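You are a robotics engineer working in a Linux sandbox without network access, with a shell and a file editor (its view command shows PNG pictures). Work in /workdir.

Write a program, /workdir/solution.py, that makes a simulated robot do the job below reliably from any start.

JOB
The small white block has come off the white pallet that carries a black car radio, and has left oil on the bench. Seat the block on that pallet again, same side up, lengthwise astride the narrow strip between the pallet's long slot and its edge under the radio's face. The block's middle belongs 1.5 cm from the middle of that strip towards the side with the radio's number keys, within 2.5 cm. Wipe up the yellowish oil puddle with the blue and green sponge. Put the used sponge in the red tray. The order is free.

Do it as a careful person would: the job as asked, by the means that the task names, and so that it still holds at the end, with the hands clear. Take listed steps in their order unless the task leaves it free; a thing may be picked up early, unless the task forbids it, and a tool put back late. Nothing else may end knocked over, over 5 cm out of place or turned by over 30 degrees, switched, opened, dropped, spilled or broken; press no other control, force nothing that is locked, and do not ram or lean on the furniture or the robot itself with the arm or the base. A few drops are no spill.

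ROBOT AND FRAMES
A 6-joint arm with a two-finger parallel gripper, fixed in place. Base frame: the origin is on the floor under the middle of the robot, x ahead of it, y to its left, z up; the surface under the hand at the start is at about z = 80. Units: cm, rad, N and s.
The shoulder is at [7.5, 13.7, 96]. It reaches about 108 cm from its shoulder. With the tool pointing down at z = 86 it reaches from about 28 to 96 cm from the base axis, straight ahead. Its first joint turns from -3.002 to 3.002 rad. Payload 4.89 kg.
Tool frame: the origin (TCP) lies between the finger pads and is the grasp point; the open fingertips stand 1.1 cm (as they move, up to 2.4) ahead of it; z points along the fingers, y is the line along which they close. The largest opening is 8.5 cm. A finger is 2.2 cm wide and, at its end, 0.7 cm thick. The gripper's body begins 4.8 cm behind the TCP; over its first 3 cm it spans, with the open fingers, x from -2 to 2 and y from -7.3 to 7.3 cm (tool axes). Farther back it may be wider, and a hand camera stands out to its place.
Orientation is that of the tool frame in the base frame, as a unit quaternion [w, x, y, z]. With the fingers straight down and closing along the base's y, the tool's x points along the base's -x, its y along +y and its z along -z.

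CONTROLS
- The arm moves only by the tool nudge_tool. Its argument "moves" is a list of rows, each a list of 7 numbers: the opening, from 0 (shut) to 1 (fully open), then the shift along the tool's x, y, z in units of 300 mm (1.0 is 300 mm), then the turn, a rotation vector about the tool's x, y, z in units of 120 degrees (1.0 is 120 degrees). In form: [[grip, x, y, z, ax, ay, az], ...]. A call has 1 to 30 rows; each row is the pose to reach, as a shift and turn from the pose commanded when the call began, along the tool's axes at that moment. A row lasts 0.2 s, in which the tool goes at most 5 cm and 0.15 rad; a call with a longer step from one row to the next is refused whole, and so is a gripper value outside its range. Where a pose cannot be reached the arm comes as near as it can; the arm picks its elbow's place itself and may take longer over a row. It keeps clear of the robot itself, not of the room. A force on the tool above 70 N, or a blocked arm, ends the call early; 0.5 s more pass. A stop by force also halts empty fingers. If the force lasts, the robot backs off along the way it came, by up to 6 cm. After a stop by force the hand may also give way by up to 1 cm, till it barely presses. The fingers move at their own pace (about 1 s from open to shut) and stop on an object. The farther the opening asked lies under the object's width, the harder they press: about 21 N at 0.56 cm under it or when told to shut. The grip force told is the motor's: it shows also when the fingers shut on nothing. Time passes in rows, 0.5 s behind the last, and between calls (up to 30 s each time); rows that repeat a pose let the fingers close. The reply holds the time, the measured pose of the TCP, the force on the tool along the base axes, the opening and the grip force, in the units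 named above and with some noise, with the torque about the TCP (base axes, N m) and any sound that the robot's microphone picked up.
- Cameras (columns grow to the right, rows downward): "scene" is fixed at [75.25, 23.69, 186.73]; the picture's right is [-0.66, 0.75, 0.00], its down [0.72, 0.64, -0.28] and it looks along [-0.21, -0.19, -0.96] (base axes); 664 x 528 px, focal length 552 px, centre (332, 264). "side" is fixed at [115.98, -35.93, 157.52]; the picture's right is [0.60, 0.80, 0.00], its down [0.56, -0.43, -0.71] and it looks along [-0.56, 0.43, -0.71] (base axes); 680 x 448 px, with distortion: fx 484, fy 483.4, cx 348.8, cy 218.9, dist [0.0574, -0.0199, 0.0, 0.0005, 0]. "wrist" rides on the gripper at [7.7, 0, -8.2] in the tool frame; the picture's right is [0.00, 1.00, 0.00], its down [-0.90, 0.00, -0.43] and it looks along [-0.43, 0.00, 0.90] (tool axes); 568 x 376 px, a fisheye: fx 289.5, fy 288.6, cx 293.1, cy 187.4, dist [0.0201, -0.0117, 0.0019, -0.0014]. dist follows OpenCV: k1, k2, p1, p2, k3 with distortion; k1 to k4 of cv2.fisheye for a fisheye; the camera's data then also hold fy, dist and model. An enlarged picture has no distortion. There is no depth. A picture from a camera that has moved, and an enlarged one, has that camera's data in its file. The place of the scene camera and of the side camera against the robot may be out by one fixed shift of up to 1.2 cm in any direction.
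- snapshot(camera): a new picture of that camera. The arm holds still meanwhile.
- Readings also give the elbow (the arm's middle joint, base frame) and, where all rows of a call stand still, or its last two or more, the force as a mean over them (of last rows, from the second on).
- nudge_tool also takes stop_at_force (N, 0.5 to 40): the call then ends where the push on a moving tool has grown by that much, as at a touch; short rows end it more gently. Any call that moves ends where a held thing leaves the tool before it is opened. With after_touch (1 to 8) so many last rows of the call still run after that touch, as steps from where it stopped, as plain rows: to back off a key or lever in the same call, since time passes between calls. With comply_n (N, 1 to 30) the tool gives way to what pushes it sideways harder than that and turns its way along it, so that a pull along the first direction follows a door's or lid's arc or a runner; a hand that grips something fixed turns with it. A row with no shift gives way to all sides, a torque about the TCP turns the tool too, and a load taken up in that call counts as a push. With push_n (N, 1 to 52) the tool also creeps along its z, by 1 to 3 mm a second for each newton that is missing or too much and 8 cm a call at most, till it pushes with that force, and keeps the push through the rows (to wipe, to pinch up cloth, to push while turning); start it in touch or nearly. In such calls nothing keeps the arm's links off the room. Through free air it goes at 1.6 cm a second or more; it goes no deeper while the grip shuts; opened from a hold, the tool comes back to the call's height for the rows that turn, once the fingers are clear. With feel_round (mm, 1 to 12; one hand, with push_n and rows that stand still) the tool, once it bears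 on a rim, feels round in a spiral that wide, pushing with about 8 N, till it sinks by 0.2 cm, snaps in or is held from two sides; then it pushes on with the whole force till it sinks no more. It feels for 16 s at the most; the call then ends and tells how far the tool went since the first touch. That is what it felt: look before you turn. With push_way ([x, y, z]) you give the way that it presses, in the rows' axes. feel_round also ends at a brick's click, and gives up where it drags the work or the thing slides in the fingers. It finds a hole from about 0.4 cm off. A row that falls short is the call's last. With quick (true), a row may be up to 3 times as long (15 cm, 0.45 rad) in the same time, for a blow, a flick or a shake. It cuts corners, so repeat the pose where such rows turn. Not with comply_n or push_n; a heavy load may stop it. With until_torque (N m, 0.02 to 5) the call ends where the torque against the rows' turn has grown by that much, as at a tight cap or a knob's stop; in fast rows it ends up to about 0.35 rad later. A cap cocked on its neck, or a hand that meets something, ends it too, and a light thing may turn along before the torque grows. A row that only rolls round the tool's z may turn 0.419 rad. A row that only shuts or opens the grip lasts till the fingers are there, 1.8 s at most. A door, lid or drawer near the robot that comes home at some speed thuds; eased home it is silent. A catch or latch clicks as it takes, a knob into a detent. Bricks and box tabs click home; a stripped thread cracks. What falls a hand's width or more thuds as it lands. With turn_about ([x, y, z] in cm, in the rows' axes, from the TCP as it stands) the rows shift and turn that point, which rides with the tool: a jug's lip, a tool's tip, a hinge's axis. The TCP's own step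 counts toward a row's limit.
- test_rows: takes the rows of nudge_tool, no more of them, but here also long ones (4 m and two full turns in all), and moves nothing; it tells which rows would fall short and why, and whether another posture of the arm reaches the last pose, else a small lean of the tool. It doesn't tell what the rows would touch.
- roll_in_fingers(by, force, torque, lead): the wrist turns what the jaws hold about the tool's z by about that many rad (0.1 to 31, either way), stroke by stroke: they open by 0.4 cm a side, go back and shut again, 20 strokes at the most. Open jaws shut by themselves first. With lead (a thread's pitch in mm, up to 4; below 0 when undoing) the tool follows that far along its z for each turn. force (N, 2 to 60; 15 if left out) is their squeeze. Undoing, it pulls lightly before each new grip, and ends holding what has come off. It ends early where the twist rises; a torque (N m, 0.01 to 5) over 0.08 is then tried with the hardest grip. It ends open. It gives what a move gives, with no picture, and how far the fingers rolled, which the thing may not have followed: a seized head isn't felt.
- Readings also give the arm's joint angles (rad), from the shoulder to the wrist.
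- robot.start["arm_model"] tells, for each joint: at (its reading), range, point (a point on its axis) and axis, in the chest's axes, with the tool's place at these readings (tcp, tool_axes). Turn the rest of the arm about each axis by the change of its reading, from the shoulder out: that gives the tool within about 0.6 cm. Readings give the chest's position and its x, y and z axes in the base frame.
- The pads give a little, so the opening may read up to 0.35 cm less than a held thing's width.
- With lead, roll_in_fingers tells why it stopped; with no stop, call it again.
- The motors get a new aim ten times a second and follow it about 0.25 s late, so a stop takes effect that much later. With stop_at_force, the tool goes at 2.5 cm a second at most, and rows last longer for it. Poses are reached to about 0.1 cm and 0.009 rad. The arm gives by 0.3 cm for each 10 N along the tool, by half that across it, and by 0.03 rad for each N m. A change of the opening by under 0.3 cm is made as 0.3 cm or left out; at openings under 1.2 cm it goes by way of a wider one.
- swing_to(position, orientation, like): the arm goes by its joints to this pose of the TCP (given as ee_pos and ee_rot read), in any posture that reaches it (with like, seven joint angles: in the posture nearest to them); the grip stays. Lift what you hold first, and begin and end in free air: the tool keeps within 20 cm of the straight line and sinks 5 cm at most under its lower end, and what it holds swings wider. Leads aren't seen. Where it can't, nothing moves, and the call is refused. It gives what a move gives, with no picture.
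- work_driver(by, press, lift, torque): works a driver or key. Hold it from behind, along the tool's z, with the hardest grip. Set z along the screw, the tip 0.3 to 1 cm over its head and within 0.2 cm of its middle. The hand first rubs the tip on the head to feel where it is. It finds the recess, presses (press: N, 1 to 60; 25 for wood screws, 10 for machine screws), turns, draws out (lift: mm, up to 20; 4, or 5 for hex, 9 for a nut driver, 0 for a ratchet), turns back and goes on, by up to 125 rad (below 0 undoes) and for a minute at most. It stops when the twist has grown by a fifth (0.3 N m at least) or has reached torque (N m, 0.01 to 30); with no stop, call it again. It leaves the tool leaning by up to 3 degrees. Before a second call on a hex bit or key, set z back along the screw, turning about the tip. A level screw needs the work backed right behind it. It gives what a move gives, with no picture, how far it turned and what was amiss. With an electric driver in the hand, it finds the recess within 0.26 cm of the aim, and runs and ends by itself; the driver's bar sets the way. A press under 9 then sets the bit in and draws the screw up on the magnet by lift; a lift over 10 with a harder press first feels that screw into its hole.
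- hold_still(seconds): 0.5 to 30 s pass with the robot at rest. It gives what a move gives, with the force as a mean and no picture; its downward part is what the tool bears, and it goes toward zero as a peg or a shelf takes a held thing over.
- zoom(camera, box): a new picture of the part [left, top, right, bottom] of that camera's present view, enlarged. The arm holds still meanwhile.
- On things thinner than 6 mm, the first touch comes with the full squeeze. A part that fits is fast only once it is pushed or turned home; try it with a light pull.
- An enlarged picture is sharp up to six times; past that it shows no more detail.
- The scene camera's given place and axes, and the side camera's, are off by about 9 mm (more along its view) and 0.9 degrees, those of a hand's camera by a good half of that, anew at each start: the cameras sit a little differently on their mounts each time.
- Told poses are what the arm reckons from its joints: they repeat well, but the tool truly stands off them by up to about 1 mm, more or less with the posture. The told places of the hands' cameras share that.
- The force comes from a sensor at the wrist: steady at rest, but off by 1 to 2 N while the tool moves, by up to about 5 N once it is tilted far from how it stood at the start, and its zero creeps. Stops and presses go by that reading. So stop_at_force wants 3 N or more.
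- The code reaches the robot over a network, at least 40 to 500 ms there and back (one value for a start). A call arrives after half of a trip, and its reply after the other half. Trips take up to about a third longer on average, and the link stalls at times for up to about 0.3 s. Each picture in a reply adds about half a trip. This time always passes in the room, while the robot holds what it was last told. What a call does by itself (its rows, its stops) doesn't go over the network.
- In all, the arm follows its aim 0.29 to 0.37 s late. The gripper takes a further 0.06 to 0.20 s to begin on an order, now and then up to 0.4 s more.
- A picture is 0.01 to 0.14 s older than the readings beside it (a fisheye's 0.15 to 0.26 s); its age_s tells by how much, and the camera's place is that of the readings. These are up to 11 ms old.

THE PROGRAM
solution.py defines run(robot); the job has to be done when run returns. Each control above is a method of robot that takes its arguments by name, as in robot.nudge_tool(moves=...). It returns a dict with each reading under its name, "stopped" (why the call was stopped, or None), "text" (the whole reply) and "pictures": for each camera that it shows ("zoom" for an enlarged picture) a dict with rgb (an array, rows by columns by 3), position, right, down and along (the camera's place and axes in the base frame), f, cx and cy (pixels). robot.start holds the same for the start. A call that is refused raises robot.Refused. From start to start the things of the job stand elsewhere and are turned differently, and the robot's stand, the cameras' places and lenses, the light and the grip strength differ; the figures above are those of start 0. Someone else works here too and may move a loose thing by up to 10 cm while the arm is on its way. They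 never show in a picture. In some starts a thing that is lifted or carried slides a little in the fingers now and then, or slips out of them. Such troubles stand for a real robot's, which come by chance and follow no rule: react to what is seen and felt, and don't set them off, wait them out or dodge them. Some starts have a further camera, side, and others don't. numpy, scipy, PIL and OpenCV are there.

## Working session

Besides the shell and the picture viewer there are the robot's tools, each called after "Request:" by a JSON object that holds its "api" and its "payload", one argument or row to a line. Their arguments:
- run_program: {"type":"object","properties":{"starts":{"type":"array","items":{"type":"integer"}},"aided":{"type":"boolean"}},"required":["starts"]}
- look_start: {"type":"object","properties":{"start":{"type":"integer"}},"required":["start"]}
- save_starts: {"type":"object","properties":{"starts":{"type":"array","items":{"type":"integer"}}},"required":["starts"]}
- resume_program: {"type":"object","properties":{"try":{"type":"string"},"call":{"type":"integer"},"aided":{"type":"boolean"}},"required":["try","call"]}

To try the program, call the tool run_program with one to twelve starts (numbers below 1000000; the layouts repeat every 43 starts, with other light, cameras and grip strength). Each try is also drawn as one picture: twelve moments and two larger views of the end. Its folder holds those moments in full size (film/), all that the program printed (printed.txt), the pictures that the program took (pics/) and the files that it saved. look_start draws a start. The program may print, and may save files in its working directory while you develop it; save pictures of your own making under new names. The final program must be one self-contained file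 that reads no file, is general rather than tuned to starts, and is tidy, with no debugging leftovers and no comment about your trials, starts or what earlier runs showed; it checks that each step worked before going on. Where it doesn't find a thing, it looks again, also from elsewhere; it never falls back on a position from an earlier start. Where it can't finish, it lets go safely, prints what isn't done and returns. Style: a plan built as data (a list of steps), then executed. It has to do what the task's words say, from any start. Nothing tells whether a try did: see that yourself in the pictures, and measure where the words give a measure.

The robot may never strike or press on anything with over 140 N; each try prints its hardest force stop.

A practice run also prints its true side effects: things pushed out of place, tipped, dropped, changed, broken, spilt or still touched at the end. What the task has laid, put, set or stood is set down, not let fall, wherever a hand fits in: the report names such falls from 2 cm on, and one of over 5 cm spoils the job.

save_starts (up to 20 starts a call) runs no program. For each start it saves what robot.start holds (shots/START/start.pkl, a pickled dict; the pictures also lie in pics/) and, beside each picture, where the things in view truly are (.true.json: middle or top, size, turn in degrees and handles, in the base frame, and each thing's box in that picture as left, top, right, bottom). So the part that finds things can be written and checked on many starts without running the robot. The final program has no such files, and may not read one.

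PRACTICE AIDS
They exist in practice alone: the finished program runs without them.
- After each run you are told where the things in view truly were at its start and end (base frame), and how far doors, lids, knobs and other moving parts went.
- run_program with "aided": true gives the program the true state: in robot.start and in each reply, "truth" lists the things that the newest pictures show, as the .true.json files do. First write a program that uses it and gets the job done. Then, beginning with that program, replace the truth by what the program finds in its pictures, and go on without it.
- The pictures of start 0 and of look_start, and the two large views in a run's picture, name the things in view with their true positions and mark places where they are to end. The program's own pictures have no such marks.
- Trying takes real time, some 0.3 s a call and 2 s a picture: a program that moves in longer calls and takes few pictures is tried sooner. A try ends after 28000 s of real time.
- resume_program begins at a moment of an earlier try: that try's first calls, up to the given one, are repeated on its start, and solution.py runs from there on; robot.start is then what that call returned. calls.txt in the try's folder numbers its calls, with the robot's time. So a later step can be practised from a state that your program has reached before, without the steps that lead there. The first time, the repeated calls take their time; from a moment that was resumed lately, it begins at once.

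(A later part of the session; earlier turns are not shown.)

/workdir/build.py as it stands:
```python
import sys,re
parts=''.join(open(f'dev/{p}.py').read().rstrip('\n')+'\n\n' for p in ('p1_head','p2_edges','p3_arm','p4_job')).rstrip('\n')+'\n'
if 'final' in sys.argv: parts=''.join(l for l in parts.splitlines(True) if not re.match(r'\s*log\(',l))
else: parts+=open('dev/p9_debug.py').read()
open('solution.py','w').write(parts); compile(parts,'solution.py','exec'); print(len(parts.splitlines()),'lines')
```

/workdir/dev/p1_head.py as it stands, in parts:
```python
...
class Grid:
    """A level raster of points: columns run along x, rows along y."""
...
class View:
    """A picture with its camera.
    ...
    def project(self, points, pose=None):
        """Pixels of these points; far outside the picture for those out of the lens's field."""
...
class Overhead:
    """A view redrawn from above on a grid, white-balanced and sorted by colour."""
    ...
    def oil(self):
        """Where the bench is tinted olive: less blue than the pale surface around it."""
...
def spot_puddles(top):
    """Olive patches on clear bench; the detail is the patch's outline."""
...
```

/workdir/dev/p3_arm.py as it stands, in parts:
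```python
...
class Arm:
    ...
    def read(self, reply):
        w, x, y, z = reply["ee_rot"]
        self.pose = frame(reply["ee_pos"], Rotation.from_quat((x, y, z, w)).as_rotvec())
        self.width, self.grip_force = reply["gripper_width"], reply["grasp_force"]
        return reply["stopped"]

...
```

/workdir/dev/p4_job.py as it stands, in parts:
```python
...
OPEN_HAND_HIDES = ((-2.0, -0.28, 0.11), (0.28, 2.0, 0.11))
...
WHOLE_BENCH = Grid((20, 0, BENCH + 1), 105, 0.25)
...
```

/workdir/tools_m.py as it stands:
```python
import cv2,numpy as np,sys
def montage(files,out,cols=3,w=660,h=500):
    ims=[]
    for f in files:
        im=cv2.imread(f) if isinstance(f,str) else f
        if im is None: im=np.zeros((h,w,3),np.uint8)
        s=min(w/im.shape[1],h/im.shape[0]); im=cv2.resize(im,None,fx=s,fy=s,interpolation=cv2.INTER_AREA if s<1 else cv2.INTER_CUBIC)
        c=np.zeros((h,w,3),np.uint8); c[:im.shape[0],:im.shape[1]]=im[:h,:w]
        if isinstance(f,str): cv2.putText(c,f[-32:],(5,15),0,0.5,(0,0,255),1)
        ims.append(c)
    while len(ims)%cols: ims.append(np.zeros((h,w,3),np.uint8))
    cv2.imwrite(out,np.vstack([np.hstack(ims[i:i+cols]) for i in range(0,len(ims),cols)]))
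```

```bash
cd /workdir && python3 digest.py 22; python3 show.py 22.26 | cut -c1-150 | sed -n 6,110p | grep -v -E '^first look|^jaws 6'
```

```text
23: pal 0.94 err 0.7 2look 0.93 0.91 0.85 0.89 0.91 hov 0.99 0.93 0.92 hold 0.88/0.11 edge 0.14 down 0.05 0.2 seat -0.02/0.011 -0.01/0.011 | oil 0.0/1.0 sp 0.93 tray 0.9 -0.68 dn 0.63 look 60. in 50.0/0.0 | risky cpu 20
26: pal 0.95 err 0.69 2look 0.91 0.91 0.91 0.91 0.85 0.91 0.88 0.91 0.91 hov 0.96 0.91 0.95 0.92 0.96 0.92 0.93 hold 0.9/1.13 edge 0.26 down 0.03 0.18 0.24 0.28 0.28 seat 0.0/0.002 0.0/0.002 | oil 0.0/1.0 sp 0.92 tray 0.92 -0.66 dn 0.52 look 61. in 50.0/0.0 | risky take:2.65 cpu 28
28: pal 0.88 err 0.88 2look 0.9 0.85 0.91 0.86 0.86 hov 0.94 0.83 0.93 hold 0.6/0.16 0.88/0.11 edge 0.23 down 0.29 seat -0.02/0.005 -0.01/0.004 | oil 0.0/1.0 sp 0.91 tray 0.93 -0.69 dn 0.48 look 60. in 50.5/0.0 | risky cpu 20
69: pal 0.97 err 0.54 2look 0.93 0.87 0.91 0.89 hov 0.96 0.92 hold 0.87/0.14 edge 0.21 down -0.22 0.05 seat -0.02/0.006 -0.04/0.006 | oil 0.0/1.0 sp 0.93 tray 0.92 -0.66 dn 0.48 look 59. in 49.6/0.0 | risky take:2.65 cpu 17
112: pal 0.93 err 0.79 2look 0.87 0.92 0.91 0.91 hov 0.97 0.94 hold 0.86/0.25 edge 0.25 down 0.11 0.42 seat -0.06/0.004 -0.05/0.003 | oil 0.0/1.0 sp 0.9 tray 0.92 -0.66 dn 0.37 look 60. in 50.2/0.0 | risky take:2.66 cpu 17
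mount [ 0.04 -0.43 -0.05] [-0.0082  0.0008  0.0063] [97.9  16.72 80.03] yaw 45.3 0.69
sighting spot_blocks 0.2 [99.   4.2 81. ]
PIC 5 call 15 snapshot  [(B[98.0, 2.7, 80.9], -6.0, 0), (S[75.4, 20.3, 81.7]), (T[85.8, -33.7, 82.7], 119.0, 0)]
PIC 6 call 17 zoom  [(B[98.0, 2.7, 80.9], -6.0, 0)
PIC 7 call 20 zoom  [(B[98.0, 2.7, 80.9], -6.0, 0)
two looks 0.91 [97.94  2.75 80.89] yaw -5.8 roll -0.1 pitch -0.2
seated? -9.89 -9.86 -0.01 0.68
choose take the block 2.65
transfer -1.57 0.12 [79.58  3.9  80.9 ] yaw -44.7 roll -0.1 pitch 0.0
jaws 4.301217679138606 4.29 0.0
PIC 8 call 25 zoom  [(B[98.0, 2.7, 80.9], -6.0, 0)
hover 0.96 [97.91  2.73 80.92] yaw -5.7 roll -0.1 pitch -0.3
jaws 1.8510568743637927 2.61 20.7
move 9 [79.23  4.13 83.07] yaw -0.78 lean 0.12 side 0.01 2.61 21.2 {g: 4.0} stopped in row 9: TOUCH
set down at 0.03 [79.45  4.   80.92] yaw -44.7 roll -0.3 pitch -0.3
jaws 3.8099999999999996 3.78 0.0
PIC 9 call 40 snapshot  [(B[79.5, 3.8, 80.9], -45.0, 0), (S[75.4, 20.3, 81.7]), (T[85.8, -33.7, 82.7], 119.0, 0)]
PIC 10 call 42 zoom  [(B[79.5, 3.8, 80.9], -45.0, 0)
PIC 11 call 45 zoom  [(B[79.5, 3.8, 80.9], -45.0, 0)
two looks 0.91 [79.42  3.88 80.9 ] yaw -44.4 roll -0.3 pitch -0.1
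seated? -22.12 4.09 -0.0 0.008
choose take the block 0.01
transfer 0.0 0.37 [94.73 13.52 82.5 ] yaw -44.7 roll -0.0 pitch 0.0
PIC 12 call 50 zoom  [(B[79.5, 3.8, 80.9], -45.0, 0)
hover 0.91 [79.44  3.88 80.9 ] yaw -44.4 roll -0.4 pitch -0.0
jaws 4.2505602099053865 4.99 21.3
move 20 [82.13  4.74 83.98] yaw 0.79 lean 0.37 side 0.00 4.25 0.0 {g: 12.0} stopped in row 8: the held thing left the tool; the commanded pose is now 
PRINT setback: the thing slipped out of the fingers
PIC 13 call 64 snapshot  [(B[84.0, 6.3, 80.7], -41.0, 45), (S[75.4, 20.3, 81.7]), (T[85.8, -33.7, 82.7], 119.0, 0)]
PIC 14 call 66 zoom  [(B[84.0, 6.3, 80.7], -41.0, 45)
PIC 15 call 69 zoom  [(B[84.0, 6.3, 80.7], -41.0, 45)
two looks 0.91 [83.94  6.3  80.67] yaw -41.1 roll 45.2 pitch 0.0
seated? -17.86 2.54 0.04 0.792
choose take the block 1.91
transfer 0.0 -0.36 [79.56  6.73 80.96] yaw -44.7 roll -2.9 pitch 0.0
PIC 16 call 74 zoom  [(B[84.0, 6.3, 80.7], -41.0, 45)
hover 0.95 [83.93  6.31 80.72] yaw -41.1 roll 45.3 pitch 0.1
jaws 4.252621142821198 4.99 21.6
move 10 [77.84  5.09 82.33] yaw 0.78 lean 0.47 side 0.00 4.99 21.3 {g: 4.0} stopped in row 9: TOUCH
set down at 0.18 [78.96  6.21 81.16] yaw -45.2 roll -2.7 pitch 0.1
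PIC 17 call 88 snapshot  [(B[79.2, 6.2, 80.9], -47.0, 0), (S[75.4, 20.3, 81.7]), (T[85.8, -33.7, 82.7], 119.0, 0)]
PIC 18 call 90 zoom  [(B[79.2, 6.2, 80.9], -47.0, 0)
PIC 19 call 93 zoom  [(B[79.2, 6.2, 80.9], -47.0, 0)
two looks 0.91 [79.1   6.25 80.91] yaw -47.1 roll -0.3 pitch -0.1
seated? -20.67 5.99 0.01 0.041
choose take the block 0.0
transfer 0.0 0.37 [94.73 13.52 82.5 ] yaw -44.7 roll -0.0 pitch 0.0
PIC 20 call 98 zoom  [(B[79.2, 6.2, 80.9], -47.0, 0)
hover 0.92 [79.11  6.26 80.88] yaw -47.0 roll -0.4 pitch -0.0
jaws 4.250092135778868 4.99 21.8
move 20 [86.15  8.59 84.14] yaw 0.77 lean 0.36 side 0.00 4.29 0.0 {g: 12.0} stopped in row 12: the held thing left the tool; the commanded pose is now
PRINT setback: the thing slipped out of the fingers
PIC 21 call 112 snapshot  [(B[86.7, 9.7, 80.7], -50.0, 45), (S[75.4, 20.3, 81.7]), (T[85.8, -33.7, 82.7], 119.0, 0)]
PIC 22 call 114 zoom  [(B[86.7, 9.7, 80.7], -50.0, 45)
PIC 23 call 117 zoom  [(B[86.7, 9.7, 80.7], -50.0, 45)
two looks 0.85 [86.63  9.67 80.68] yaw -49.3 roll 45.3 pitch -0.0
seated? -13.58 3.1 0.05 0.794
choose take the block 1.91
transfer 3.14 0.24 [79.56  6.73 80.96] yaw -44.7 roll -2.8 pitch 0.0
PIC 24 call 123 zoom  [(B[86.7, 9.7, 80.7], -50.0, 45)
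hover 0.96 [86.66  9.7  80.72] yaw -49.3 roll 45.3 pitch -0.1
jaws 4.2529561688322515 4.99 22.2
move 10 [77.58  4.65 82.31] yaw -2.35 lean -0.59 side -0.00 4.99 21.9 {g: 4.0} stopped in row 9: TOUCH
set down at 0.24 [78.74  5.83 81.13] yaw -44.6 roll -2.4 pitch 0.1
PIC 25 call 137 snapshot  [(B[79.5, 6.4, 80.7], -45.0, 45), (S[75.4, 20.3, 81.7]), (T[85.8, -33.7, 82.7], 119.0, 0)]
PIC 26 call 139 zoom  [(B[79.5, 6.4, 80.7], -45.0, 45)
PIC 27 call 142 zoom  [(B[79.5, 6.4, 80.7], -45.0, 45)
two looks 0.91 [79.47  6.45 80.65] yaw -44.6 roll 45.2 pitch 0.1
seated? -20.9 5.87 0.02 0.789
choose take the block 1.91
transfer 3.14 0.12 [79.56  6.73 80.97] yaw -44.7 roll -2.9 pitch 0.0
PIC 28 call 148 zoom  [(B[79.5, 6.4, 80.7], -45.0, 45)
hover 0.92 [79.46  6.46 80.73] yaw -44.5 roll 45.2 pitch 0.1
jaws 4.254828474399709 4.99 21.4
move 10 [77.18  4.42 82.26] yaw -2.35 lean -0.72 side -0.00 4.99 21.4 {g: 4.0} stopped in row 9: TOUCH
set down at 0.28 [78.44  5.69 81.26] yaw -44.7 roll -3.0 pitch 0.1
PIC 29 call 163 snapshot  [(B[78.6, 5.7, 80.9], -45.0, 0), (S[75.4, 20.3, 81.7]), (T[85.8, -33.7, 82.7], 119.0, 0)]
PIC 30 call 165 zoom  [(B[78.6, 5.7, 80.9], -45.0, 0)
PIC 31 call 168 zoom  [(B[78.6, 5.7, 80.9], -45.0, 0)
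two looks 0.88 [78.55  5.74 80.88] yaw -44.8 roll -0.3 pitch -0.1
seated? -21.42 6.02 -0.02 0.005
choose take the block 0.01
transfer 0.0 0.37 [94.73 13.52 82.5 ] yaw -44.7 roll -0.0 pitch 0.0
PIC 32 call 173 zoom  [(B[78.6, 5.7, 80.9], -45.0, 0)
hover 0.93 [78.55  5.78 80.89] yaw -44.8 roll -0.4 pitch -0.1
jaws 4.2515974741317 4.99 21.2
PIC 33 call 181 zoom  [(B[94.8, 13.4, 81.3], -45.0, 9)
```

```bash
cd /workdir && cat runs/021_start28/calls.txt | sed -n 20,40p | tr '\n' ';'; ls runs/021_start28/pics | head -40 | tr '\n' ' '
```

```text
20 32.7 s zoom;21 37.2 s nudge_tool;22 38.7 s nudge_tool;23 39.9 s hold_still;24 41.1 s hold_still;25 41.2 s zoom;26 42.8 s nudge_tool;27 44.6 s nudge_tool;28 46.1 s nudge_tool;29 47.3 s hold_still;30 48.5 s hold_still;31 50.0 s nudge_tool;32 51.1 s hold_still;33 53.0 s nudge_tool;34 54.5 s nudge_tool;35 55.7 s hold_still;36 59.7 s nudge_tool;37 60.9 s hold_still;38 61.1 s snapshot;39 62.7 s hold_still;40 62.9 s zoom;000_scene.json 000_scene.png 000_side.json 000_side.png 000_wrist.json 000_wrist.png 004_zoom.json 004_zoom.png 007_zoom.json 007_zoom.png 011_zoom.json 011_zoom.png 015_zoom.json 015_zoom.png 019_wrist.json 019_wrist.png 021_zoom.json 021_zoom.png 025_zoom.json 025_zoom.png 031_zoom.json 031_zoom.png 048_wrist.json 048_wrist.png 050_zoom.json 050_zoom.png 053_zoom.json 053_zoom.png 056_zoom.json 056_zoom.png 062_zoom.json 062_zoom.png 072_zoom.json 072_zoom.png 086_wrist.json 086_wrist.png 088_zoom.json 088_zoom.png 092_zoom.json 092_zoom.png 
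```

```bash
cd /workdir && python3 - <<'E'
import cv2,sys
sys.path.insert(0,'.')
from tools_m import montage
d='runs/021_start28/pics/'
montage([cv2.imread(d+n+'.png') for n in ('019_wrist','031_zoom','048_wrist')],'tmp/a.png',3,480,340)
E
```

```text
(no output)
```

View /workdir/tmp/a.png

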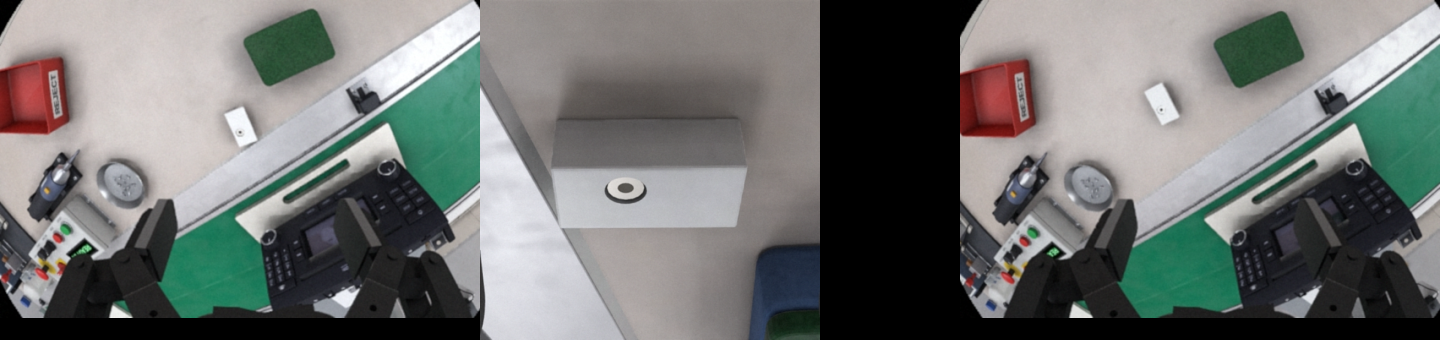

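```bash
cd /workdir && python3 build.py final && awk 'length>120{print FNR": "length}' solution.py; grep -n -E '^\s*log\(|trace|describe|open\(' solution.py; md5sum solution.py; cp solution.py tmp/final_v2.py
```

```text
1545 lines
05f0f14902ad938caebf5a8fb8a995c2  solution.py
```

Request:
{"api": "run_program", "payload": {
  "starts": [32,33,34,35,36,37,38,39,40,41,42],
  "aided": false
}}

```text
start 32: the program ran to its end; ended at 202 s after 129 calls; force stops 0; side effects: none; picture: runs/023_start32/film.png
truly, at the start (base frame, cm): small white edge block middle [80.6, -4.1, 80.9], turned 70.0 degrees; pallet front edge top [94.3, 20.3, 80.0], turned -45.0 degrees; sponge middle [73.5, 9.6, 81.6]; reject tray middle [75.1, -18.7, 82.7], turned 171.0 degrees
truly, at the end (base frame, cm): small white edge block middle [94.5, 20.2, 80.9], turned -44.0 degrees; pallet front edge top [94.3, 20.3, 80.0], turned -45.0 degrees; sponge middle [75.1, -18.8, 82.0]; reject tray middle [75.1, -18.7, 82.7], turned 171.0 degrees; screwdriver bit middle [95.4, -15.2, 83.1], turned to -0.0 degrees (shut 0.0, open 360.0); screwdriver chuck middle [97.2, -17.0, 83.1], slid to -0.0 (shut 0.0, open 0.3); radio number one key middle [102.8, 19.2, 92.1], slid to -0.0 (shut 0.0, open 0.1); radio eject key middle [104.2, 18.4, 93.6], slid to -0.0 (shut 0.0, open 0.1); steel screw dish middle [100.4, -7.8, 80.9], turned -45.0 degrees; radio upper right soft key middle [101.1, 20.3, 90.2], slid to -0.0 (shut 0.0, open 0.1); radio number four key middle [102.7, 19.1, 90.8], slid to -0.0 (shut 0.0, open 0.1); radio number two key middle [104.0, 18.2, 92.1], slid to -0.0 (shut 0.0, open 0.1); radio upper left soft key middle [92.4, 29.0, 90.2], slid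 to -0.0 (shut 0.0, open 0.1); radio power key middle [90.5, 32.0, 93.6], slid to -0.0 (shut 0.0, open 0.1); radio am key middle [91.0, 31.1, 92.0], slid to -0.0 (shut 0.0, open 0.1); radio number five key middle [103.9, 18.1, 90.8], slid to -0.0 (shut 0.0, open 0.1)
truly, parts that move: radio eject key slides from 0 (shut) to 1 (open) mm: -0 at the start, -0 to -0 on the way, -0 at the end; radio number one key slides from 0 (shut) to 1 (open) mm: -0 at the start, -0 to -0 on the way, -0 at the end; radio power key slides from 0 (shut) to 1 (open) mm: -0 at the start, -0 to -0 on the way, -0 at the end; radio am key slides from 0 (shut) to 1 (open) mm: -0 at the start, -0 to -0 on the way, -0 at the end; radio upper right soft key slides from 0 (shut) to 1 (open) mm: -0 at the start, -0 to -0 on the way, -0 at the end; radio upper left soft key slides from 0 (shut) to 1 (open) mm: -0 at the start, -0 to -0 on the way, -0 at the end; radio number two key slides from 0 (shut) to 1 (open) mm: -0 at the start, -0 to -0 on the way, -0 at the end; radio number four key slides from 0 (shut) to 1 (open) mm: -0 at the start, -0 to -0 on the way, -0 at the end
done: the pallet is found and measured
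done: the block is seated on the pallet
done: the oil is wiped up
done: the sponge is laid in the red tray
done: the block is in its seat at the end
done: the hand is clear of the work

start 33: the program ran to its end; ended at 241 s after 141 calls; force stops 0; side effects: none; picture: runs/023_start33/film.png
truly, at the start (base frame, cm): small white edge block middle [82.7, -2.8, 80.9], turned -55.0 degrees; pallet front edge top [94.2, 20.3, 80.0], turned -45.0 degrees; sponge middle [60.1, 13.2, 81.6]; reject tray middle [76.9, -13.9, 82.7], turned 137.0 degrees
truly, at the end (base frame, cm): small white edge block middle [94.5, 20.2, 80.9], turned -45.0 degrees; pallet front edge top [94.2, 20.3, 80.0], turned -45.0 degrees; sponge middle [76.6, -13.9, 82.0]; reject tray middle [76.9, -13.9, 82.7], turned 137.0 degrees; screwdriver bit middle [95.4, -15.2, 83.1], turned to -0.0 degrees (shut 0.0, open 360.0); pan head screw middle [98.8, -6.5, 80.7], turned 54.0 degrees; pan head screw middle [100.1, -5.5, 80.7], turned 106.0 degrees; pan head screw middle [99.9, -7.2, 80.7], turned -160.0 degrees; pan head screw middle [100.6, -6.4, 80.7], turned -23.0 degrees; radio number one key middle [102.8, 19.2, 92.1], slid to -0.0 (shut 0.0, open 0.1); radio eject key middle [104.2, 18.4, 93.6], slid to -0.0 (shut 0.0, open 0.1); steel screw dish middle [100.4, -7.7, 80.9], turned -45.0 degrees; radio upper right soft key middle [101.1, 20.4, 90.2], slid to -0.0 (shut 0.0, open 0.1); radio number four key middle [102.7, 19.1, 90.8], slid to -0.0 (shut 0.0, open 0.1); radio number two key middle [104.0, 18.3, 92.1], slid to -0.0 (shut 0.0, open 0.1); radio upper left soft key middle [92.4, 29.1, 90.2], slid to -0.0 (shut 0.0, open 0.1)
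truly, parts that move: radio power key slides from 0 (shut) to 1 (open) mm: -0 at the start, -0 to -0 on the way, -0 at the end; radio am key slides from 0 (shut) to 1 (open) mm: -0 at the start, -0 to -0 on the way, -0 at the end; radio upper left soft key slides from 0 (shut) to 1 (open) mm: -0 at the start, -0 to -0 on the way, -0 at the end; radio fm key slides from 0 (shut) to 1 (open) mm: -0 at the start, -0 to -0 on the way, -0 at the end; radio disc key slides from 0 (shut) to 1 (open) mm: -0 at the start, -0 to -0 on the way, -0 at the end; radio aux key slides from 0 (shut) to 1 (open) mm: -0 at the start, -0 to -0 on the way, -0 at the end; radio number one key slides from 0 (shut) to 1 (open) mm: -0 at the start, -0 to -0 on the way, -0 at the end; radio eject key slides from 0 (shut) to 1 (open) mm: -0 at the start, -0 to -0 on the way, -0 at the end
done: the pallet is found and measured
done: the block is seated on the pallet
done: the oil is wiped up
done: the sponge is laid in the red tray
done: the block is in its seat at the end
done: the hand is clear of the work

start 34: the program ran to its end; ended at 236 s after 121 calls; force stops 0; side effects: none; picture: runs/023_start34/film.png
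truly, at the start (base frame, cm): small white edge block middle [82.4, -6.8, 80.9], turned -40.0 degrees; pallet front edge top [94.3, 13.3, 80.0], turned -45.0 degrees; sponge middle [66.1, 15.5, 81.6]; reject tray middle [70.9, -28.3, 82.7], turned -29.0 degrees
truly, at the end (base frame, cm): small white edge block middle [94.5, 13.2, 80.9], turned -45.0 degrees; pallet front edge top [94.3, 13.3, 80.0], turned -45.0 degrees; sponge middle [70.9, -28.5, 82.0]; reject tray middle [70.9, -28.3, 82.7], turned -29.0 degrees; screwdriver bit middle [95.4, -22.3, 83.1], turned to -0.0 degrees (shut 0.0, open 360.0); screwdriver chuck middle [97.2, -24.1, 83.1], slid to -0.0 (shut 0.0, open 0.3); radio number one key middle [102.8, 12.2, 92.1], slid to -0.0 (shut 0.0, open 0.1); radio eject key middle [104.2, 11.4, 93.6], slid to -0.0 (shut 0.0, open 0.1); steel screw dish middle [100.4, -14.8, 80.9], turned -45.0 degrees; radio upper right soft key middle [101.1, 13.3, 90.2], slid to -0.0 (shut 0.0, open 0.1); radio number four key middle [102.7, 12.0, 90.8], slid to -0.0 (shut 0.0, open 0.1); radio number two key middle [104.0, 11.2, 92.1], slid to -0.0 (shut 0.0, open 0.1); radio upper left soft key middle [92.4, 22.0, 90.2], slid to -0.0 (shut 0.0, open 0.1); radio power key middle [90.5, 25.0, 93.6], slid to -0.0 (shut 0.0, open 0.1); radio am key middle [91.0, 24.1, 92.0], slid to -0.0 (shut 0.0, open 0.1); radio number five key middle [103.9, 11.1, 90.8], slid to -0.0 (shut 0.0, open 0.1)
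truly, parts that move: radio power key slides from 0 (shut) to 1 (open) mm: -0 at the start, -0 to -0 on the way, -0 at the end; radio am key slides from 0 (shut) to 1 (open) mm: -0 at the start, -0 to -0 on the way, -0 at the end; radio fm key slides from 0 (shut) to 1 (open) mm: -0 at the start, -0 to -0 on the way, -0 at the end; radio upper left soft key slides from 0 (shut) to 1 (open) mm: -0 at the start, -0 to -0 on the way, -0 at the end; radio disc key slides from 0 (shut) to 1 (open) mm: -0 at the start, -0 to -0 on the way, -0 at the end; radio aux key slides from 0 (shut) to 1 (open) mm: -0 at the start, -0 to -0 on the way, -0 at the end; radio test key slides from 0 (shut) to 1 (open) mm: -0 at the start, -0 to -0 on the way, -0 at the end; radio lower left soft key slides from 0 (shut) to 1 (open) mm: -0 at the start, -0 to -0 on the way, -0 at the end
setback: the block is no longer where it was
done: the pallet is found and measured
done: the block is seated on the pallet
done: the oil is wiped up
done: the sponge is laid in the red tray
done: the block is in its seat at the end
done: the hand is clear of the work

start 35: the program ran to its end; ended at 217 s after 129 calls; force stops 0; side effects: none; picture: runs/023_start35/film.png
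truly, at the start (base frame, cm): small white edge block middle [89.0, 5.2, 80.9], turned 111.0 degrees; pallet front edge top [94.2, 20.3, 80.0], turned -45.0 degrees; sponge middle [40.4, 12.2, 81.6]; reject tray middle [86.3, -37.9, 82.7], turned -163.0 degrees
truly, at the end (base frame, cm): small white edge block middle [94.4, 20.3, 80.9], turned -45.0 degrees; pallet front edge top [94.2, 20.3, 80.0], turned -45.0 degrees; sponge middle [86.1, -37.8, 82.0]; reject tray middle [86.3, -37.9, 82.7], turned -163.0 degrees; screwdriver bit middle [95.4, -15.2, 83.1], turned to -0.0 degrees (shut 0.0, open 360.0); screwdriver chuck middle [97.2, -17.0, 83.1], slid to -0.0 (shut 0.0, open 0.3); radio number one key middle [102.8, 19.2, 92.1], slid to -0.0 (shut 0.0, open 0.1); radio eject key middle [104.2, 18.4, 93.6], slid to -0.0 (shut 0.0, open 0.1); steel screw dish middle [100.4, -7.7, 80.9], turned -45.0 degrees; radio upper right soft key middle [101.1, 20.4, 90.2], slid to -0.0 (shut 0.0, open 0.1); radio number four key middle [102.7, 19.1, 90.8], slid to -0.0 (shut 0.0, open 0.1); radio number two key middle [104.0, 18.3, 92.1], slid to -0.0 (shut 0.0, open 0.1); radio upper left soft key middle [92.4, 29.1, 90.2], slid to -0.0 (shut 0.0, open 0.1); radio power key middle [90.5, 32.1, 93.6], slid to -0.0 (shut 0.0, open 0.1); radio am key middle [91.0, 31.1, 92.0], slid to -0.0 (shut 0.0, open 0.1); radio number five key middle [103.9, 18.1, 90.8], slid to -0.0 (shut 0.0, open 0.1)
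truly, parts that move: radio power key slides from 0 (shut) to 1 (open) mm: -0 at the start, -0 to -0 on the way, -0 at the end; radio am key slides from 0 (shut) to 1 (open) mm: -0 at the start, -0 to -0 on the way, -0 at the end; radio upper left soft key slides from 0 (shut) to 1 (open) mm: -0 at the start, -0 to -0 on the way, -0 at the end; radio number one key slides from 0 (shut) to 1 (open) mm: -0 at the start, -0 to -0 on the way, -0 at the end; radio eject key slides from 0 (shut) to 1 (open) mm: -0 at the start, -0 to -0 on the way, -0 at the end; radio upper right soft key slides from 0 (shut) to 1 (open) mm: -0 at the start, -0 to -0 on the way, -0 at the end; radio fm key slides from 0 (shut) to 1 (open) mm: -0 at the start, -0 to -0 on the way, -0 at the end; radio disc key slides from 0 (shut) to 1 (open) mm: -0 at the start, -0 to -0 on the way, -0 at the end
done: the pallet is found and measured
done: the block is seated on the pallet
done: the oil is wiped up
done: the sponge is laid in the red tray
done: the block is in its seat at the end
done: the hand is clear of the work

start 36: the program ran to its end; ended at 178 s after 105 calls; force stops 0; side effects: none; picture: runs/023_start36/film.png
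truly, at the start (base frame, cm): small white edge block middle [74.2, -11.1, 80.9], turned 137.0 degrees; pallet front edge top [90.7, 16.8, 80.0], turned -45.0 degrees; sponge middle [48.4, 11.0, 81.6]; reject tray middle [85.1, -37.7, 82.7], turned 104.0 degrees
truly, at the end (base frame, cm): small white edge block middle [91.0, 16.7, 80.9], turned -45.0 degrees; pallet front edge top [90.7, 16.8, 80.0], turned -45.0 degrees; sponge middle [85.1, -37.7, 82.0]; reject tray middle [85.1, -37.7, 82.7], turned 104.0 degrees; screwdriver bit middle [91.9, -18.7, 83.1], turned to -0.0 degrees (shut 0.0, open 360.0); screwdriver chuck middle [93.7, -20.5, 83.1], slid to -0.0 (shut 0.0, open 0.3); steel screw dish middle [96.9, -11.3, 80.9], turned -45.0 degrees; radio number one key middle [99.3, 15.7, 92.1], slid to -0.0 (shut 0.0, open 0.1); radio eject key middle [100.6, 14.9, 93.6], slid to -0.0 (shut 0.0, open 0.1); radio upper right soft key middle [97.6, 16.8, 90.2], slid to -0.0 (shut 0.0, open 0.1); radio number four key middle [99.2, 15.6, 90.8], slid to -0.0 (shut 0.0, open 0.1); radio number two key middle [100.5, 14.7, 92.1], slid to -0.0 (shut 0.0, open 0.1); radio upper left soft key middle [88.9, 25.5, 90.2], slid to -0.0 (shut 0.0, open 0.1); radio number five key middle [100.3, 14.6, 90.8], slid to -0.0 (shut 0.0, open 0.1); radio power key middle [87.0, 28.5, 93.6], slid to -0.0 (shut 0.0, open 0.1); radio number seven key middle [99.1, 15.4, 89.5], slid to -0.0 (shut 0.0, open 0.1)
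truly, parts that move: radio power key slides from 0 (shut) to 1 (open) mm: -0 at the start, -0 to -0 on the way, -0 at the end; radio am key slides from 0 (shut) to 1 (open) mm: -0 at the start, -0 to -0 on the way, -0 at the end; radio upper left soft key slides from 0 (shut) to 1 (open) mm: -0 at the start, -0 to -0 on the way, -0 at the end; radio eject key slides from 0 (shut) to 1 (open) mm: -0 at the start, -0 to -0 on the way, -0 at the end; radio number one key slides from 0 (shut) to 1 (open) mm: -0 at the start, -0 to -0 on the way, -0 at the end; radio upper right soft key slides from 0 (shut) to 1 (open) mm: -0 at the start, -0 to -0 on the way, -0 at the end; radio fm key slides from 0 (shut) to 1 (open) mm: -0 at the start, -0 to -0 on the way, -0 at the end; radio disc key slides from 0 (shut) to 1 (open) mm: -0 at the start, -0 to -0 on the way, -0 at the end
done: the pallet is found and measured
done: the block is seated on the pallet
done: the oil is wiped up
done: the sponge is laid in the red tray
done: the block is in its seat at the end
done: the hand is clear of the work

start 37: the program ran to its end; ended at 189 s after 105 calls; force stops 0; side effects: none; picture: runs/023_start37/film.png
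truly, at the start (base frame, cm): small white edge block middle [83.7, -4.8, 80.9], turned 174.0 degrees; pallet front edge top [90.7, 16.8, 80.0], turned -45.0 degrees; sponge middle [65.3, 9.4, 81.6]; reject tray middle [84.5, -36.4, 82.7], turned 161.0 degrees; screwdriver bit middle [91.9, -18.7, 83.1], turned to -0.0 degrees (shut 0.0, open 360.0)
truly, at the end (base frame, cm): small white edge block middle [91.0, 16.6, 80.9], turned -44.0 degrees; pallet front edge top [90.7, 16.8, 80.0], turned -45.0 degrees; sponge middle [84.6, -36.6, 82.0]; reject tray middle [84.5, -36.4, 82.7], turned 161.0 degrees; screwdriver bit middle [91.9, -18.7, 83.1], turned to -0.0 degrees (shut 0.0, open 360.0); screwdriver chuck middle [93.7, -20.5, 83.1], slid to -0.0 (shut 0.0, open 0.3); radio number one key middle [99.3, 15.7, 92.1], slid to -0.0 (shut 0.0, open 0.1); radio eject key middle [100.6, 14.9, 93.6], slid to -0.0 (shut 0.0, open 0.1); steel screw dish middle [96.9, -11.3, 80.9], turned -45.0 degrees; radio upper right soft key middle [97.6, 16.8, 90.2], slid to -0.0 (shut 0.0, open 0.1); radio number two key middle [100.5, 14.7, 92.1], slid to -0.0 (shut 0.0, open 0.1); radio upper left soft key middle [88.9, 25.5, 90.2], slid to -0.0 (shut 0.0, open 0.1); radio power key middle [87.0, 28.5, 93.6], slid to -0.0 (shut 0.0, open 0.1); radio am key middle [87.4, 27.6, 92.0], slid to -0.0 (shut 0.0, open 0.1); radio number three key middle [101.6, 13.8, 92.1], slid to -0.0 (shut 0.0, open 0.1); radio lower right soft key middle [97.4, 16.6, 88.1], slid to -0.0 (shut 0.0, open 0.1)
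truly, parts that move: screwdriver bit turns from 0 (shut) to 360 (open) degrees: -0 at the start, -0 to -0 on the way, -0 at the end; radio power key slides from 0 (shut) to 1 (open) mm: -0 at the start, -0 to -0 on the way, -0 at the end; radio am key slides from 0 (shut) to 1 (open) mm: -0 at the start, -0 to -0 on the way, -0 at the end; radio upper left soft key slides from 0 (shut) to 1 (open) mm: -0 at the start, -0 to -0 on the way, -0 at the end; radio fm key slides from 0 (shut) to 1 (open) mm: -0 at the start, -0 to -0 on the way, -0 at the end; radio disc key slides from 0 (shut) to 1 (open) mm: -0 at the start, -0 to -0 on the way, -0 at the end; radio number one key slides from 0 (shut) to 1 (open) mm: -0 at the start, -0 to -0 on the way, -0 at the end; radio eject key slides from 0 (shut) to 1 (open) mm: -0 at the start, -0 to -0 on the way, -0 at the end
done: the pallet is found and measured
done: the block is seated on the pallet
done: the oil is wiped up
done: the sponge is laid in the red tray
done: the block is in its seat at the end
done: the hand is clear of the work

start 38: the program ran to its end; ended at 373 s after 226 calls; force stops 0; side effects: none; picture: runs/023_start38/film.png
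truly, at the start (base frame, cm): small white edge block middle [52.2, 43.8, 80.9], turned 164.0 degrees; pallet front edge top [47.3, 71.0, 80.0], turned 0.0 degrees; sponge middle [25.1, 54.9, 81.6]; reject tray middle [56.5, 53.8, 82.7], turned 100.0 degrees
truly, at the end (base frame, cm): small white edge block middle [47.4, 71.1, 80.9], turned 0.0 degrees; pallet front edge top [47.3, 71.0, 80.0], turned 0.0 degrees; sponge middle [56.3, 53.8, 82.0]; reject tray middle [56.5, 53.8, 82.7], turned 100.0 degrees; screwdriver bit middle [73.2, 46.7, 83.1], turned to -0.0 degrees (shut 0.0, open 360.0); screwdriver chuck middle [75.8, 46.7, 83.1], slid to -0.0 (shut 0.0, open 0.3); radio number one key middle [54.2, 76.3, 92.1], slid to -0.0 (shut 0.0, open 0.1); radio eject key middle [55.7, 76.7, 93.6], slid to -0.0 (shut 0.0, open 0.1); steel screw dish middle [71.5, 55.5, 80.9], turned 0.0 degrees; radio upper right soft key middle [52.2, 75.9, 90.2], slid to -0.0 (shut 0.0, open 0.1); radio number four key middle [54.2, 76.1, 90.8], slid to -0.0 (shut 0.0, open 0.1); radio number two key middle [55.7, 76.4, 92.1], slid to -0.0 (shut 0.0, open 0.1); radio upper left soft key middle [39.9, 75.9, 90.2], slid to -0.0 (shut 0.0, open 0.1); radio power key middle [36.4, 76.7, 93.6], slid to -0.0 (shut 0.0, open 0.1); radio am key middle [37.3, 76.3, 92.0], slid to -0.0 (shut 0.0, open 0.1); radio number five key middle [55.7, 76.3, 90.8], slid to -0.0 (shut 0.0, open 0.1)
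truly, parts that move: radio power key slides from 0 (shut) to 1 (open) mm: -0 at the start, -0 to -0 on the way, -0 at the end; radio eject key slides from 0 (shut) to 1 (open) mm: -0 at the start, -0 to -0 on the way, -0 at the end; radio number one key slides from 0 (shut) to 1 (open) mm: -0 at the start, -0 to -0 on the way, -0 at the end; radio am key slides from 0 (shut) to 1 (open) mm: -0 at the start, -0 to -0 on the way, -0 at the end; radio upper left soft key slides from 0 (shut) to 1 (open) mm: -0 at the start, -0 to -0 on the way, -0 at the end; radio upper right soft key slides from 0 (shut) to 1 (open) mm: -0 at the start, -0 to -0 on the way, -0 at the end; radio number two key slides from 0 (shut) to 1 (open) mm: -0 at the start, -0 to -0 on the way, -0 at the end; radio number four key slides from 0 (shut) to 1 (open) mm: -0 at the start, -0 to -0 on the way, -0 at the end
done: the pallet is found and measured
done: the block is seated on the pallet
done: the oil is wiped up
done: the sponge is laid in the red tray
done: the block is in its seat at the end
done: the hand is clear of the work

start 39: the program ran to its end; ended at 158 s after 103 calls; force stops 0; side effects: none; picture: runs/023_start39/film.png
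truly, at the start (base frame, cm): small white edge block middle [86.5, 1.8, 80.9], turned -168.0 degrees; pallet front edge top [97.8, 16.8, 80.0], turned -45.0 degrees; sponge middle [69.1, 7.7, 81.6]; reject tray middle [80.0, -29.6, 82.7], turned -92.0 degrees
truly, at the end (base frame, cm): small white edge block middle [98.1, 16.7, 80.9], turned -45.0 degrees; pallet front edge top [97.8, 16.8, 80.0], turned -45.0 degrees; sponge middle [80.0, -29.8, 82.0]; reject tray middle [80.0, -29.6, 82.7], turned -92.0 degrees; screwdriver bit middle [99.0, -18.7, 83.1], turned to -0.0 degrees (shut 0.0, open 360.0); screwdriver chuck middle [100.8, -20.5, 83.1], slid to -0.0 (shut 0.0, open 0.3); steel screw dish middle [103.9, -11.3, 80.9], turned -45.0 degrees; radio number one key middle [106.4, 15.7, 92.1], slid to -0.0 (shut 0.0, open 0.1); radio eject key middle [107.7, 14.9, 93.6], slid to -0.0 (shut 0.0, open 0.1); radio upper right soft key middle [104.7, 16.8, 90.2], slid to -0.0 (shut 0.0, open 0.1); radio number four key middle [106.2, 15.6, 90.8], slid to -0.0 (shut 0.0, open 0.1); radio number two key middle [107.5, 14.7, 92.1], slid to -0.0 (shut 0.0, open 0.1); radio upper left soft key middle [96.0, 25.5, 90.2], slid to -0.0 (shut 0.0, open 0.1); radio number five key middle [107.4, 14.6, 90.8], slid to -0.0 (shut 0.0, open 0.1); radio number seven key middle [106.1, 15.4, 89.5], slid to -0.0 (shut 0.0, open 0.1); radio power key middle [94.0, 28.5, 93.6], slid to -0.0 (shut 0.0, open 0.1)
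truly, parts that move: radio power key slides from 0 (shut) to 1 (open) mm: -0 at the start, -0 to -0 on the way, -0 at the end; radio am key slides from 0 (shut) to 1 (open) mm: -0 at the start, -0 to -0 on the way, -0 at the end; radio upper left soft key slides from 0 (shut) to 1 (open) mm: -0 at the start, -0 to -0 on the way, -0 at the end; radio fm key slides from 0 (shut) to 1 (open) mm: -0 at the start, -0 to -0 on the way, -0 at the end; radio disc key slides from 0 (shut) to 1 (open) mm: -0 at the start, -0 to -0 on the way, -0 at the end; radio number one key slides from 0 (shut) to 1 (open) mm: -0 at the start, -0 to -0 on the way, -0 at the end; radio upper right soft key slides from 0 (shut) to 1 (open) mm: -0 at the start, -0 to -0 on the way, -0 at the end; radio lower left soft key slides from 0 (shut) to 1 (open) mm: -0 at the start, -0 to -0 on the way, -0 at the end
done: the pallet is found and measured
done: the block is seated on the pallet
done: the oil is wiped up
done: the sponge is laid in the red tray
done: the block is in its seat at the end
done: the hand is clear of the work

start 40: the program ran to its end; ended at 172 s after 102 calls; force stops 0; side effects: none; picture: runs/023_start40/film.png
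truly, at the start (base frame, cm): small white edge block middle [89.4, 4.7, 80.9], turned -37.0 degrees; pallet front edge top [90.7, 16.8, 80.0], turned -45.0 degrees; sponge middle [54.9, 13.2, 81.6]; reject tray middle [76.0, -20.0, 82.7], turned 143.0 degrees
truly, at the end (base frame, cm): small white edge block middle [90.9, 16.7, 80.9], turned -45.0 degrees; pallet front edge top [90.7, 16.8, 80.0], turned -45.0 degrees; sponge middle [75.7, -20.0, 82.0]; reject tray middle [76.0, -20.0, 82.7], turned 143.0 degrees; screwdriver bit middle [91.9, -18.7, 83.1], turned to -0.0 degrees (shut 0.0, open 360.0); pan head screw middle [95.3, -10.0, 80.7], turned 54.0 degrees; screwdriver chuck middle [93.7, -20.5, 83.1], slid to -0.0 (shut 0.0, open 0.3); pan head screw middle [96.6, -9.0, 80.7], turned 106.0 degrees; pan head screw middle [96.3, -10.8, 80.7], turned -160.0 degrees; pan head screw middle [96.1, -12.5, 80.7], turned -178.0 degrees; pan head screw middle [97.1, -10.0, 80.7], turned -23.0 degrees; steel screw dish middle [96.9, -11.3, 80.9], turned -45.0 degrees; radio number one key middle [99.3, 15.7, 92.1], slid to -0.0 (shut 0.0, open 0.1); radio eject key middle [100.6, 14.9, 93.6], slid to -0.0 (shut 0.0, open 0.1); pan head screw middle [97.1, -11.9, 80.7], turned 64.0 degrees; radio upper right soft key middle [97.6, 16.8, 90.2], slid to -0.0 (shut 0.0, open 0.1)
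truly, parts that move: radio power key slides from 0 (shut) to 1 (open) mm: -0 at the start, -0 to -0 on the way, -0 at the end; radio am key slides from 0 (shut) to 1 (open) mm: -0 at the start, -0 to -0 on the way, -0 at the end; radio upper left soft key slides from 0 (shut) to 1 (open) mm: -0 at the start, -0 to -0 on the way, -0 at the end; radio eject key slides from 0 (shut) to 1 (open) mm: -0 at the start, -0 to -0 on the way, -0 at the end; radio number one key slides from 0 (shut) to 1 (open) mm: -0 at the start, -0 to -0 on the way, -0 at the end; radio fm key slides from 0 (shut) to 1 (open) mm: -0 at the start, -0 to -0 on the way, -0 at the end; radio disc key slides from 0 (shut) to 1 (open) mm: -0 at the start, -0 to -0 on the way, -0 at the end; radio upper right soft key slides from 0 (shut) to 1 (open) mm: -0 at the start, -0 to -0 on the way, -0 at the end
done: the pallet is found and measured
done: the block is seated on the pallet
done: the oil is wiped up
done: the sponge is laid in the red tray
done: the block is in its seat at the end
done: the hand is clear of the work

start 41: the program ran to its end; ended at 187 s after 122 calls; force stops 0; side effects: none; picture: runs/023_start41/film.png
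truly, at the start (base frame, cm): small white edge block middle [86.4, 2.0, 80.9], turned -145.0 degrees; pallet front edge top [94.3, 13.3, 80.0], turned -45.0 degrees; sponge middle [69.0, 17.0, 81.6]; reject tray middle [85.9, -32.8, 82.7], turned 158.0 degrees
truly, at the end (base frame, cm): small white edge block middle [94.4, 13.3, 80.9], turned -45.0 degrees; pallet front edge top [94.3, 13.3, 80.0], turned -45.0 degrees; sponge middle [86.0, -32.9, 82.0]; reject tray middle [85.9, -32.8, 82.7], turned 158.0 degrees; screwdriver bit middle [95.4, -22.3, 83.1], turned to -0.0 degrees (shut 0.0, open 360.0); screwdriver chuck middle [97.2, -24.1, 83.1], slid to -0.0 (shut 0.0, open 0.3); radio number one key middle [102.8, 12.2, 92.1], slid to -0.0 (shut 0.0, open 0.1); radio eject key middle [104.2, 11.4, 93.6], slid to -0.0 (shut 0.0, open 0.1); steel screw dish middle [100.4, -14.8, 80.9], turned -45.0 degrees; radio upper right soft key middle [101.1, 13.3, 90.2], slid to -0.0 (shut 0.0, open 0.1); radio number four key middle [102.7, 12.0, 90.8], slid to -0.0 (shut 0.0, open 0.1); radio number two key middle [104.0, 11.2, 92.1], slid to -0.0 (shut 0.0, open 0.1); radio upper left soft key middle [92.4, 22.0, 90.2], slid to -0.0 (shut 0.0, open 0.1); radio power key middle [90.5, 25.0, 93.6], slid to -0.0 (shut 0.0, open 0.1); radio am key middle [91.0, 24.1, 92.0], slid to -0.0 (shut 0.0, open 0.1); radio number five key middle [103.9, 11.1, 90.8], slid to -0.0 (shut 0.0, open 0.1)
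truly, parts that move: radio power key slides from 0 (shut) to 1 (open) mm: -0 at the start, -0 to -0 on the way, -0 at the end; radio am key slides from 0 (shut) to 1 (open) mm: -0 at the start, -0 to -0 on the way, -0 at the end; radio upper left soft key slides from 0 (shut) to 1 (open) mm: -0 at the start, -0 to -0 on the way, -0 at the end; radio fm key slides from 0 (shut) to 1 (open) mm: -0 at the start, -0 to -0 on the way, -0 at the end; radio disc key slides from 0 (shut) to 1 (open) mm: -0 at the start, -0 to -0 on the way, -0 at the end; radio number one key slides from 0 (shut) to 1 (open) mm: -0 at the start, -0 to -0 on the way, -0 at the end; radio eject key slides from 0 (shut) to 1 (open) mm: -0 at the start, -0 to -0 on the way, -0 at the end; radio upper right soft key slides from 0 (shut) to 1 (open) mm: -0 at the start, -0 to -0 on the way, -0 at the end
setback: the block is no longer where it was
done: the pallet is found and measured
done: the block is seated on the pallet
done: the oil is wiped up
done: the sponge is laid in the red tray
done: the block is in its seat at the end
done: the hand is clear of the work

start 42: the program ran to its end; ended at 168 s after 103 calls; force stops 0; side effects: none; picture: runs/023_start42/film.png
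truly, at the start (base frame, cm): small white edge block middle [75.9, -1.2, 80.9], turned 14.0 degrees; pallet front edge top [94.2, 20.3, 80.0], turned -45.0 degrees; sponge middle [61.3, 35.3, 81.6]; reject tray middle [82.2, -24.8, 82.7], turned 62.0 degrees; scan button middle [50.4, 32.3, 82.6], slid to -0.0 (shut 0.0, open 0.2); yellow code scanner middle [51.3, 31.5, 81.3], turned -45.0 degrees; radio power key middle [90.5, 32.1, 93.6], slid to -0.0 (shut 0.0, open 0.1); radio fm key middle [89.7, 32.7, 92.0], slid to -0.0 (shut 0.0, open 0.1); radio am key middle [91.0, 31.1, 92.0], slid to -0.0 (shut 0.0, open 0.1); radio aux key middle [89.5, 32.5, 90.4], slid to -0.0 (shut 0.0, open 0.1); radio disc key middle [90.8, 31.0, 90.4], slid to -0.0 (shut 0.0, open 0.1); radio mute key middle [89.4, 32.4, 88.8], slid to -0.0 (shut 0.0, open 0.1); radio test key middle [90.6, 30.8, 88.8], slid to -0.0 (shut 0.0, open 0.1); radio upper left soft key middle [92.4, 29.1, 90.2], slid to -0.0 (shut 0.0, open 0.1); radio volume knob middle [89.2, 31.0, 85.5], turned to 0.0 degrees (shut 0.0, open 270.0); radio lower left soft key middle [92.2, 28.9, 88.1], slid to -0.0 (shut 0.0, open 0.1)
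truly, at the end (base frame, cm): small white edge block middle [94.5, 20.2, 80.9], turned -45.0 degrees; pallet front edge top [94.2, 20.3, 80.0], turned -45.0 degrees; sponge middle [82.3, -24.8, 82.0]; reject tray middle [82.2, -24.8, 82.7], turned 62.0 degrees; screwdriver bit middle [95.4, -15.2, 83.1], turned to -0.0 degrees (shut 0.0, open 360.0); screwdriver chuck middle [97.2, -17.0, 83.1], slid to -0.0 (shut 0.0, open 0.3); radio number one key middle [102.8, 19.2, 92.1], slid to -0.0 (shut 0.0, open 0.1); radio eject key middle [104.2, 18.4, 93.6], slid to -0.0 (shut 0.0, open 0.1); steel screw dish middle [100.4, -7.7, 80.9], turned -45.0 degrees; radio upper right soft key middle [101.1, 20.4, 90.2], slid to -0.0 (shut 0.0, open 0.1); radio number four key middle [102.7, 19.1, 90.8], slid to -0.0 (shut 0.0, open 0.1); radio number two key middle [104.0, 18.3, 92.1], slid to -0.0 (shut 0.0, open 0.1); radio upper left soft key middle [92.4, 29.1, 90.2], slid to -0.0 (shut 0.0, open 0.1); radio number five key middle [103.9, 18.1, 90.8], slid to -0.0 (shut 0.0, open 0.1); radio power key middle [90.5, 32.1, 93.6], slid to -0.0 (shut 0.0, open 0.1); radio number seven key middle [102.6, 19.0, 89.5], slid to -0.0 (shut 0.0, open 0.1)
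truly, parts that move: scan button slides from 0 (shut) to 2 (open) mm: -0 at the start, -0 to -0 on the way, -0 at the end; radio power key slides from 0 (shut) to 1 (open) mm: -0 at the start, -0 to -0 on the way, -0 at the end; radio fm key slides from 0 (shut) to 1 (open) mm: -0 at the start, -0 to -0 on the way, -0 at the end; radio am key slides from 0 (shut) to 1 (open) mm: -0 at the start, -0 to -0 on the way, -0 at the end; radio aux key slides from 0 (shut) to 1 (open) mm: -0 at the start, -0 to -0 on the way, -0 at the end; radio disc key slides from 0 (shut) to 1 (open) mm: -0 at the start, -0 to -0 on the way, -0 at the end; radio mute key slides from 0 (shut) to 1 (open) mm: -0 at the start, -0 to -0 on the way, -0 at the end; radio test key slides from 0 (shut) to 1 (open) mm: -0 at the start, -0 to -0 on the way, -0 at the end
done: the pallet is found and measured
done: the block is seated on the pallet
done: the oil is wiped up
done: the sponge is laid in the red tray
done: the block is in its seat at the end
done: the hand is clear of the work
```

```bash
cd /workdir && cat > dev/t_oil.py <<'E'
import sys,glob,json,cv2,numpy as np,os
sys.path.insert(0,'/workdir')
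src=open('/workdir/tmp/final_v2.py').read(); exec(src)
tiles=[]
for r in sys.argv[1:]:
  for d in sorted(glob.glob(f'/workdir/runs/{int(r):03d}_start*'),key=lambda d:int(d.split('start')[1])):
    def load(f):
        c=json.load(open(f[:-4]+'.json')); c['rgb']=cv2.imread(f)[...,::-1]; return View(c)
    v=load(d+'/pics/000_scene.png')
    ws=sorted(glob.glob(d+'/pics/*_wrist.png'))
    best=None
    for f in ws[1:]:
        w=load(f); w.hidden=OPEN_HAND_HIDES
        for p in spot_puddles(Overhead(w,WHOLE_BENCH)):
            k=np.linalg.norm(w.eye-p.position)
            if p.score>.3 and (best is None or k<best[0]): best=(k,p.position,w,f)
    g=Grid((*best[1][:2],80),9,.1)
    def warp(w): return cv2.remap(w.rgb,w.project(g.points).astype(np.float32),None,cv2.INTER_LINEAR)[...,::-1].astype('u1')
    later=[load(f) for f in ws if f>best[3]]
    def clean(w):
        w.hidden=OPEN_HAND_HIDES; t=Overhead(w,Grid((*best[1][:2],80),4.5,.2)); return (t.seen&~t.sponge&~t.dark).mean()>.97
    # the last picture that shows the puddle's place unhidden
    after=[w for w in later if clean(w)][-1]
    a,b=warp(best[2]),warp(after); im=np.ascontiguousarray(np.vstack([a,b])); cv2.putText(im,d.split('start')[1],(3,18),0,.6,(0,0,255),2); tiles.append(im)
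n=6 if len(tiles)<=12 else 8
while len(tiles)%n: tiles.append(tiles[0]*0)
cv2.imwrite('/workdir/tmp/oil.png',np.vstack([np.hstack([np.pad(t,((3,3),(3,3),(0,0))) for t in tiles[i:i+n]]) for i in range(0,len(tiles),n)]))
E
python3 dev/t_oil.py 23
```

```text
(no output)
```

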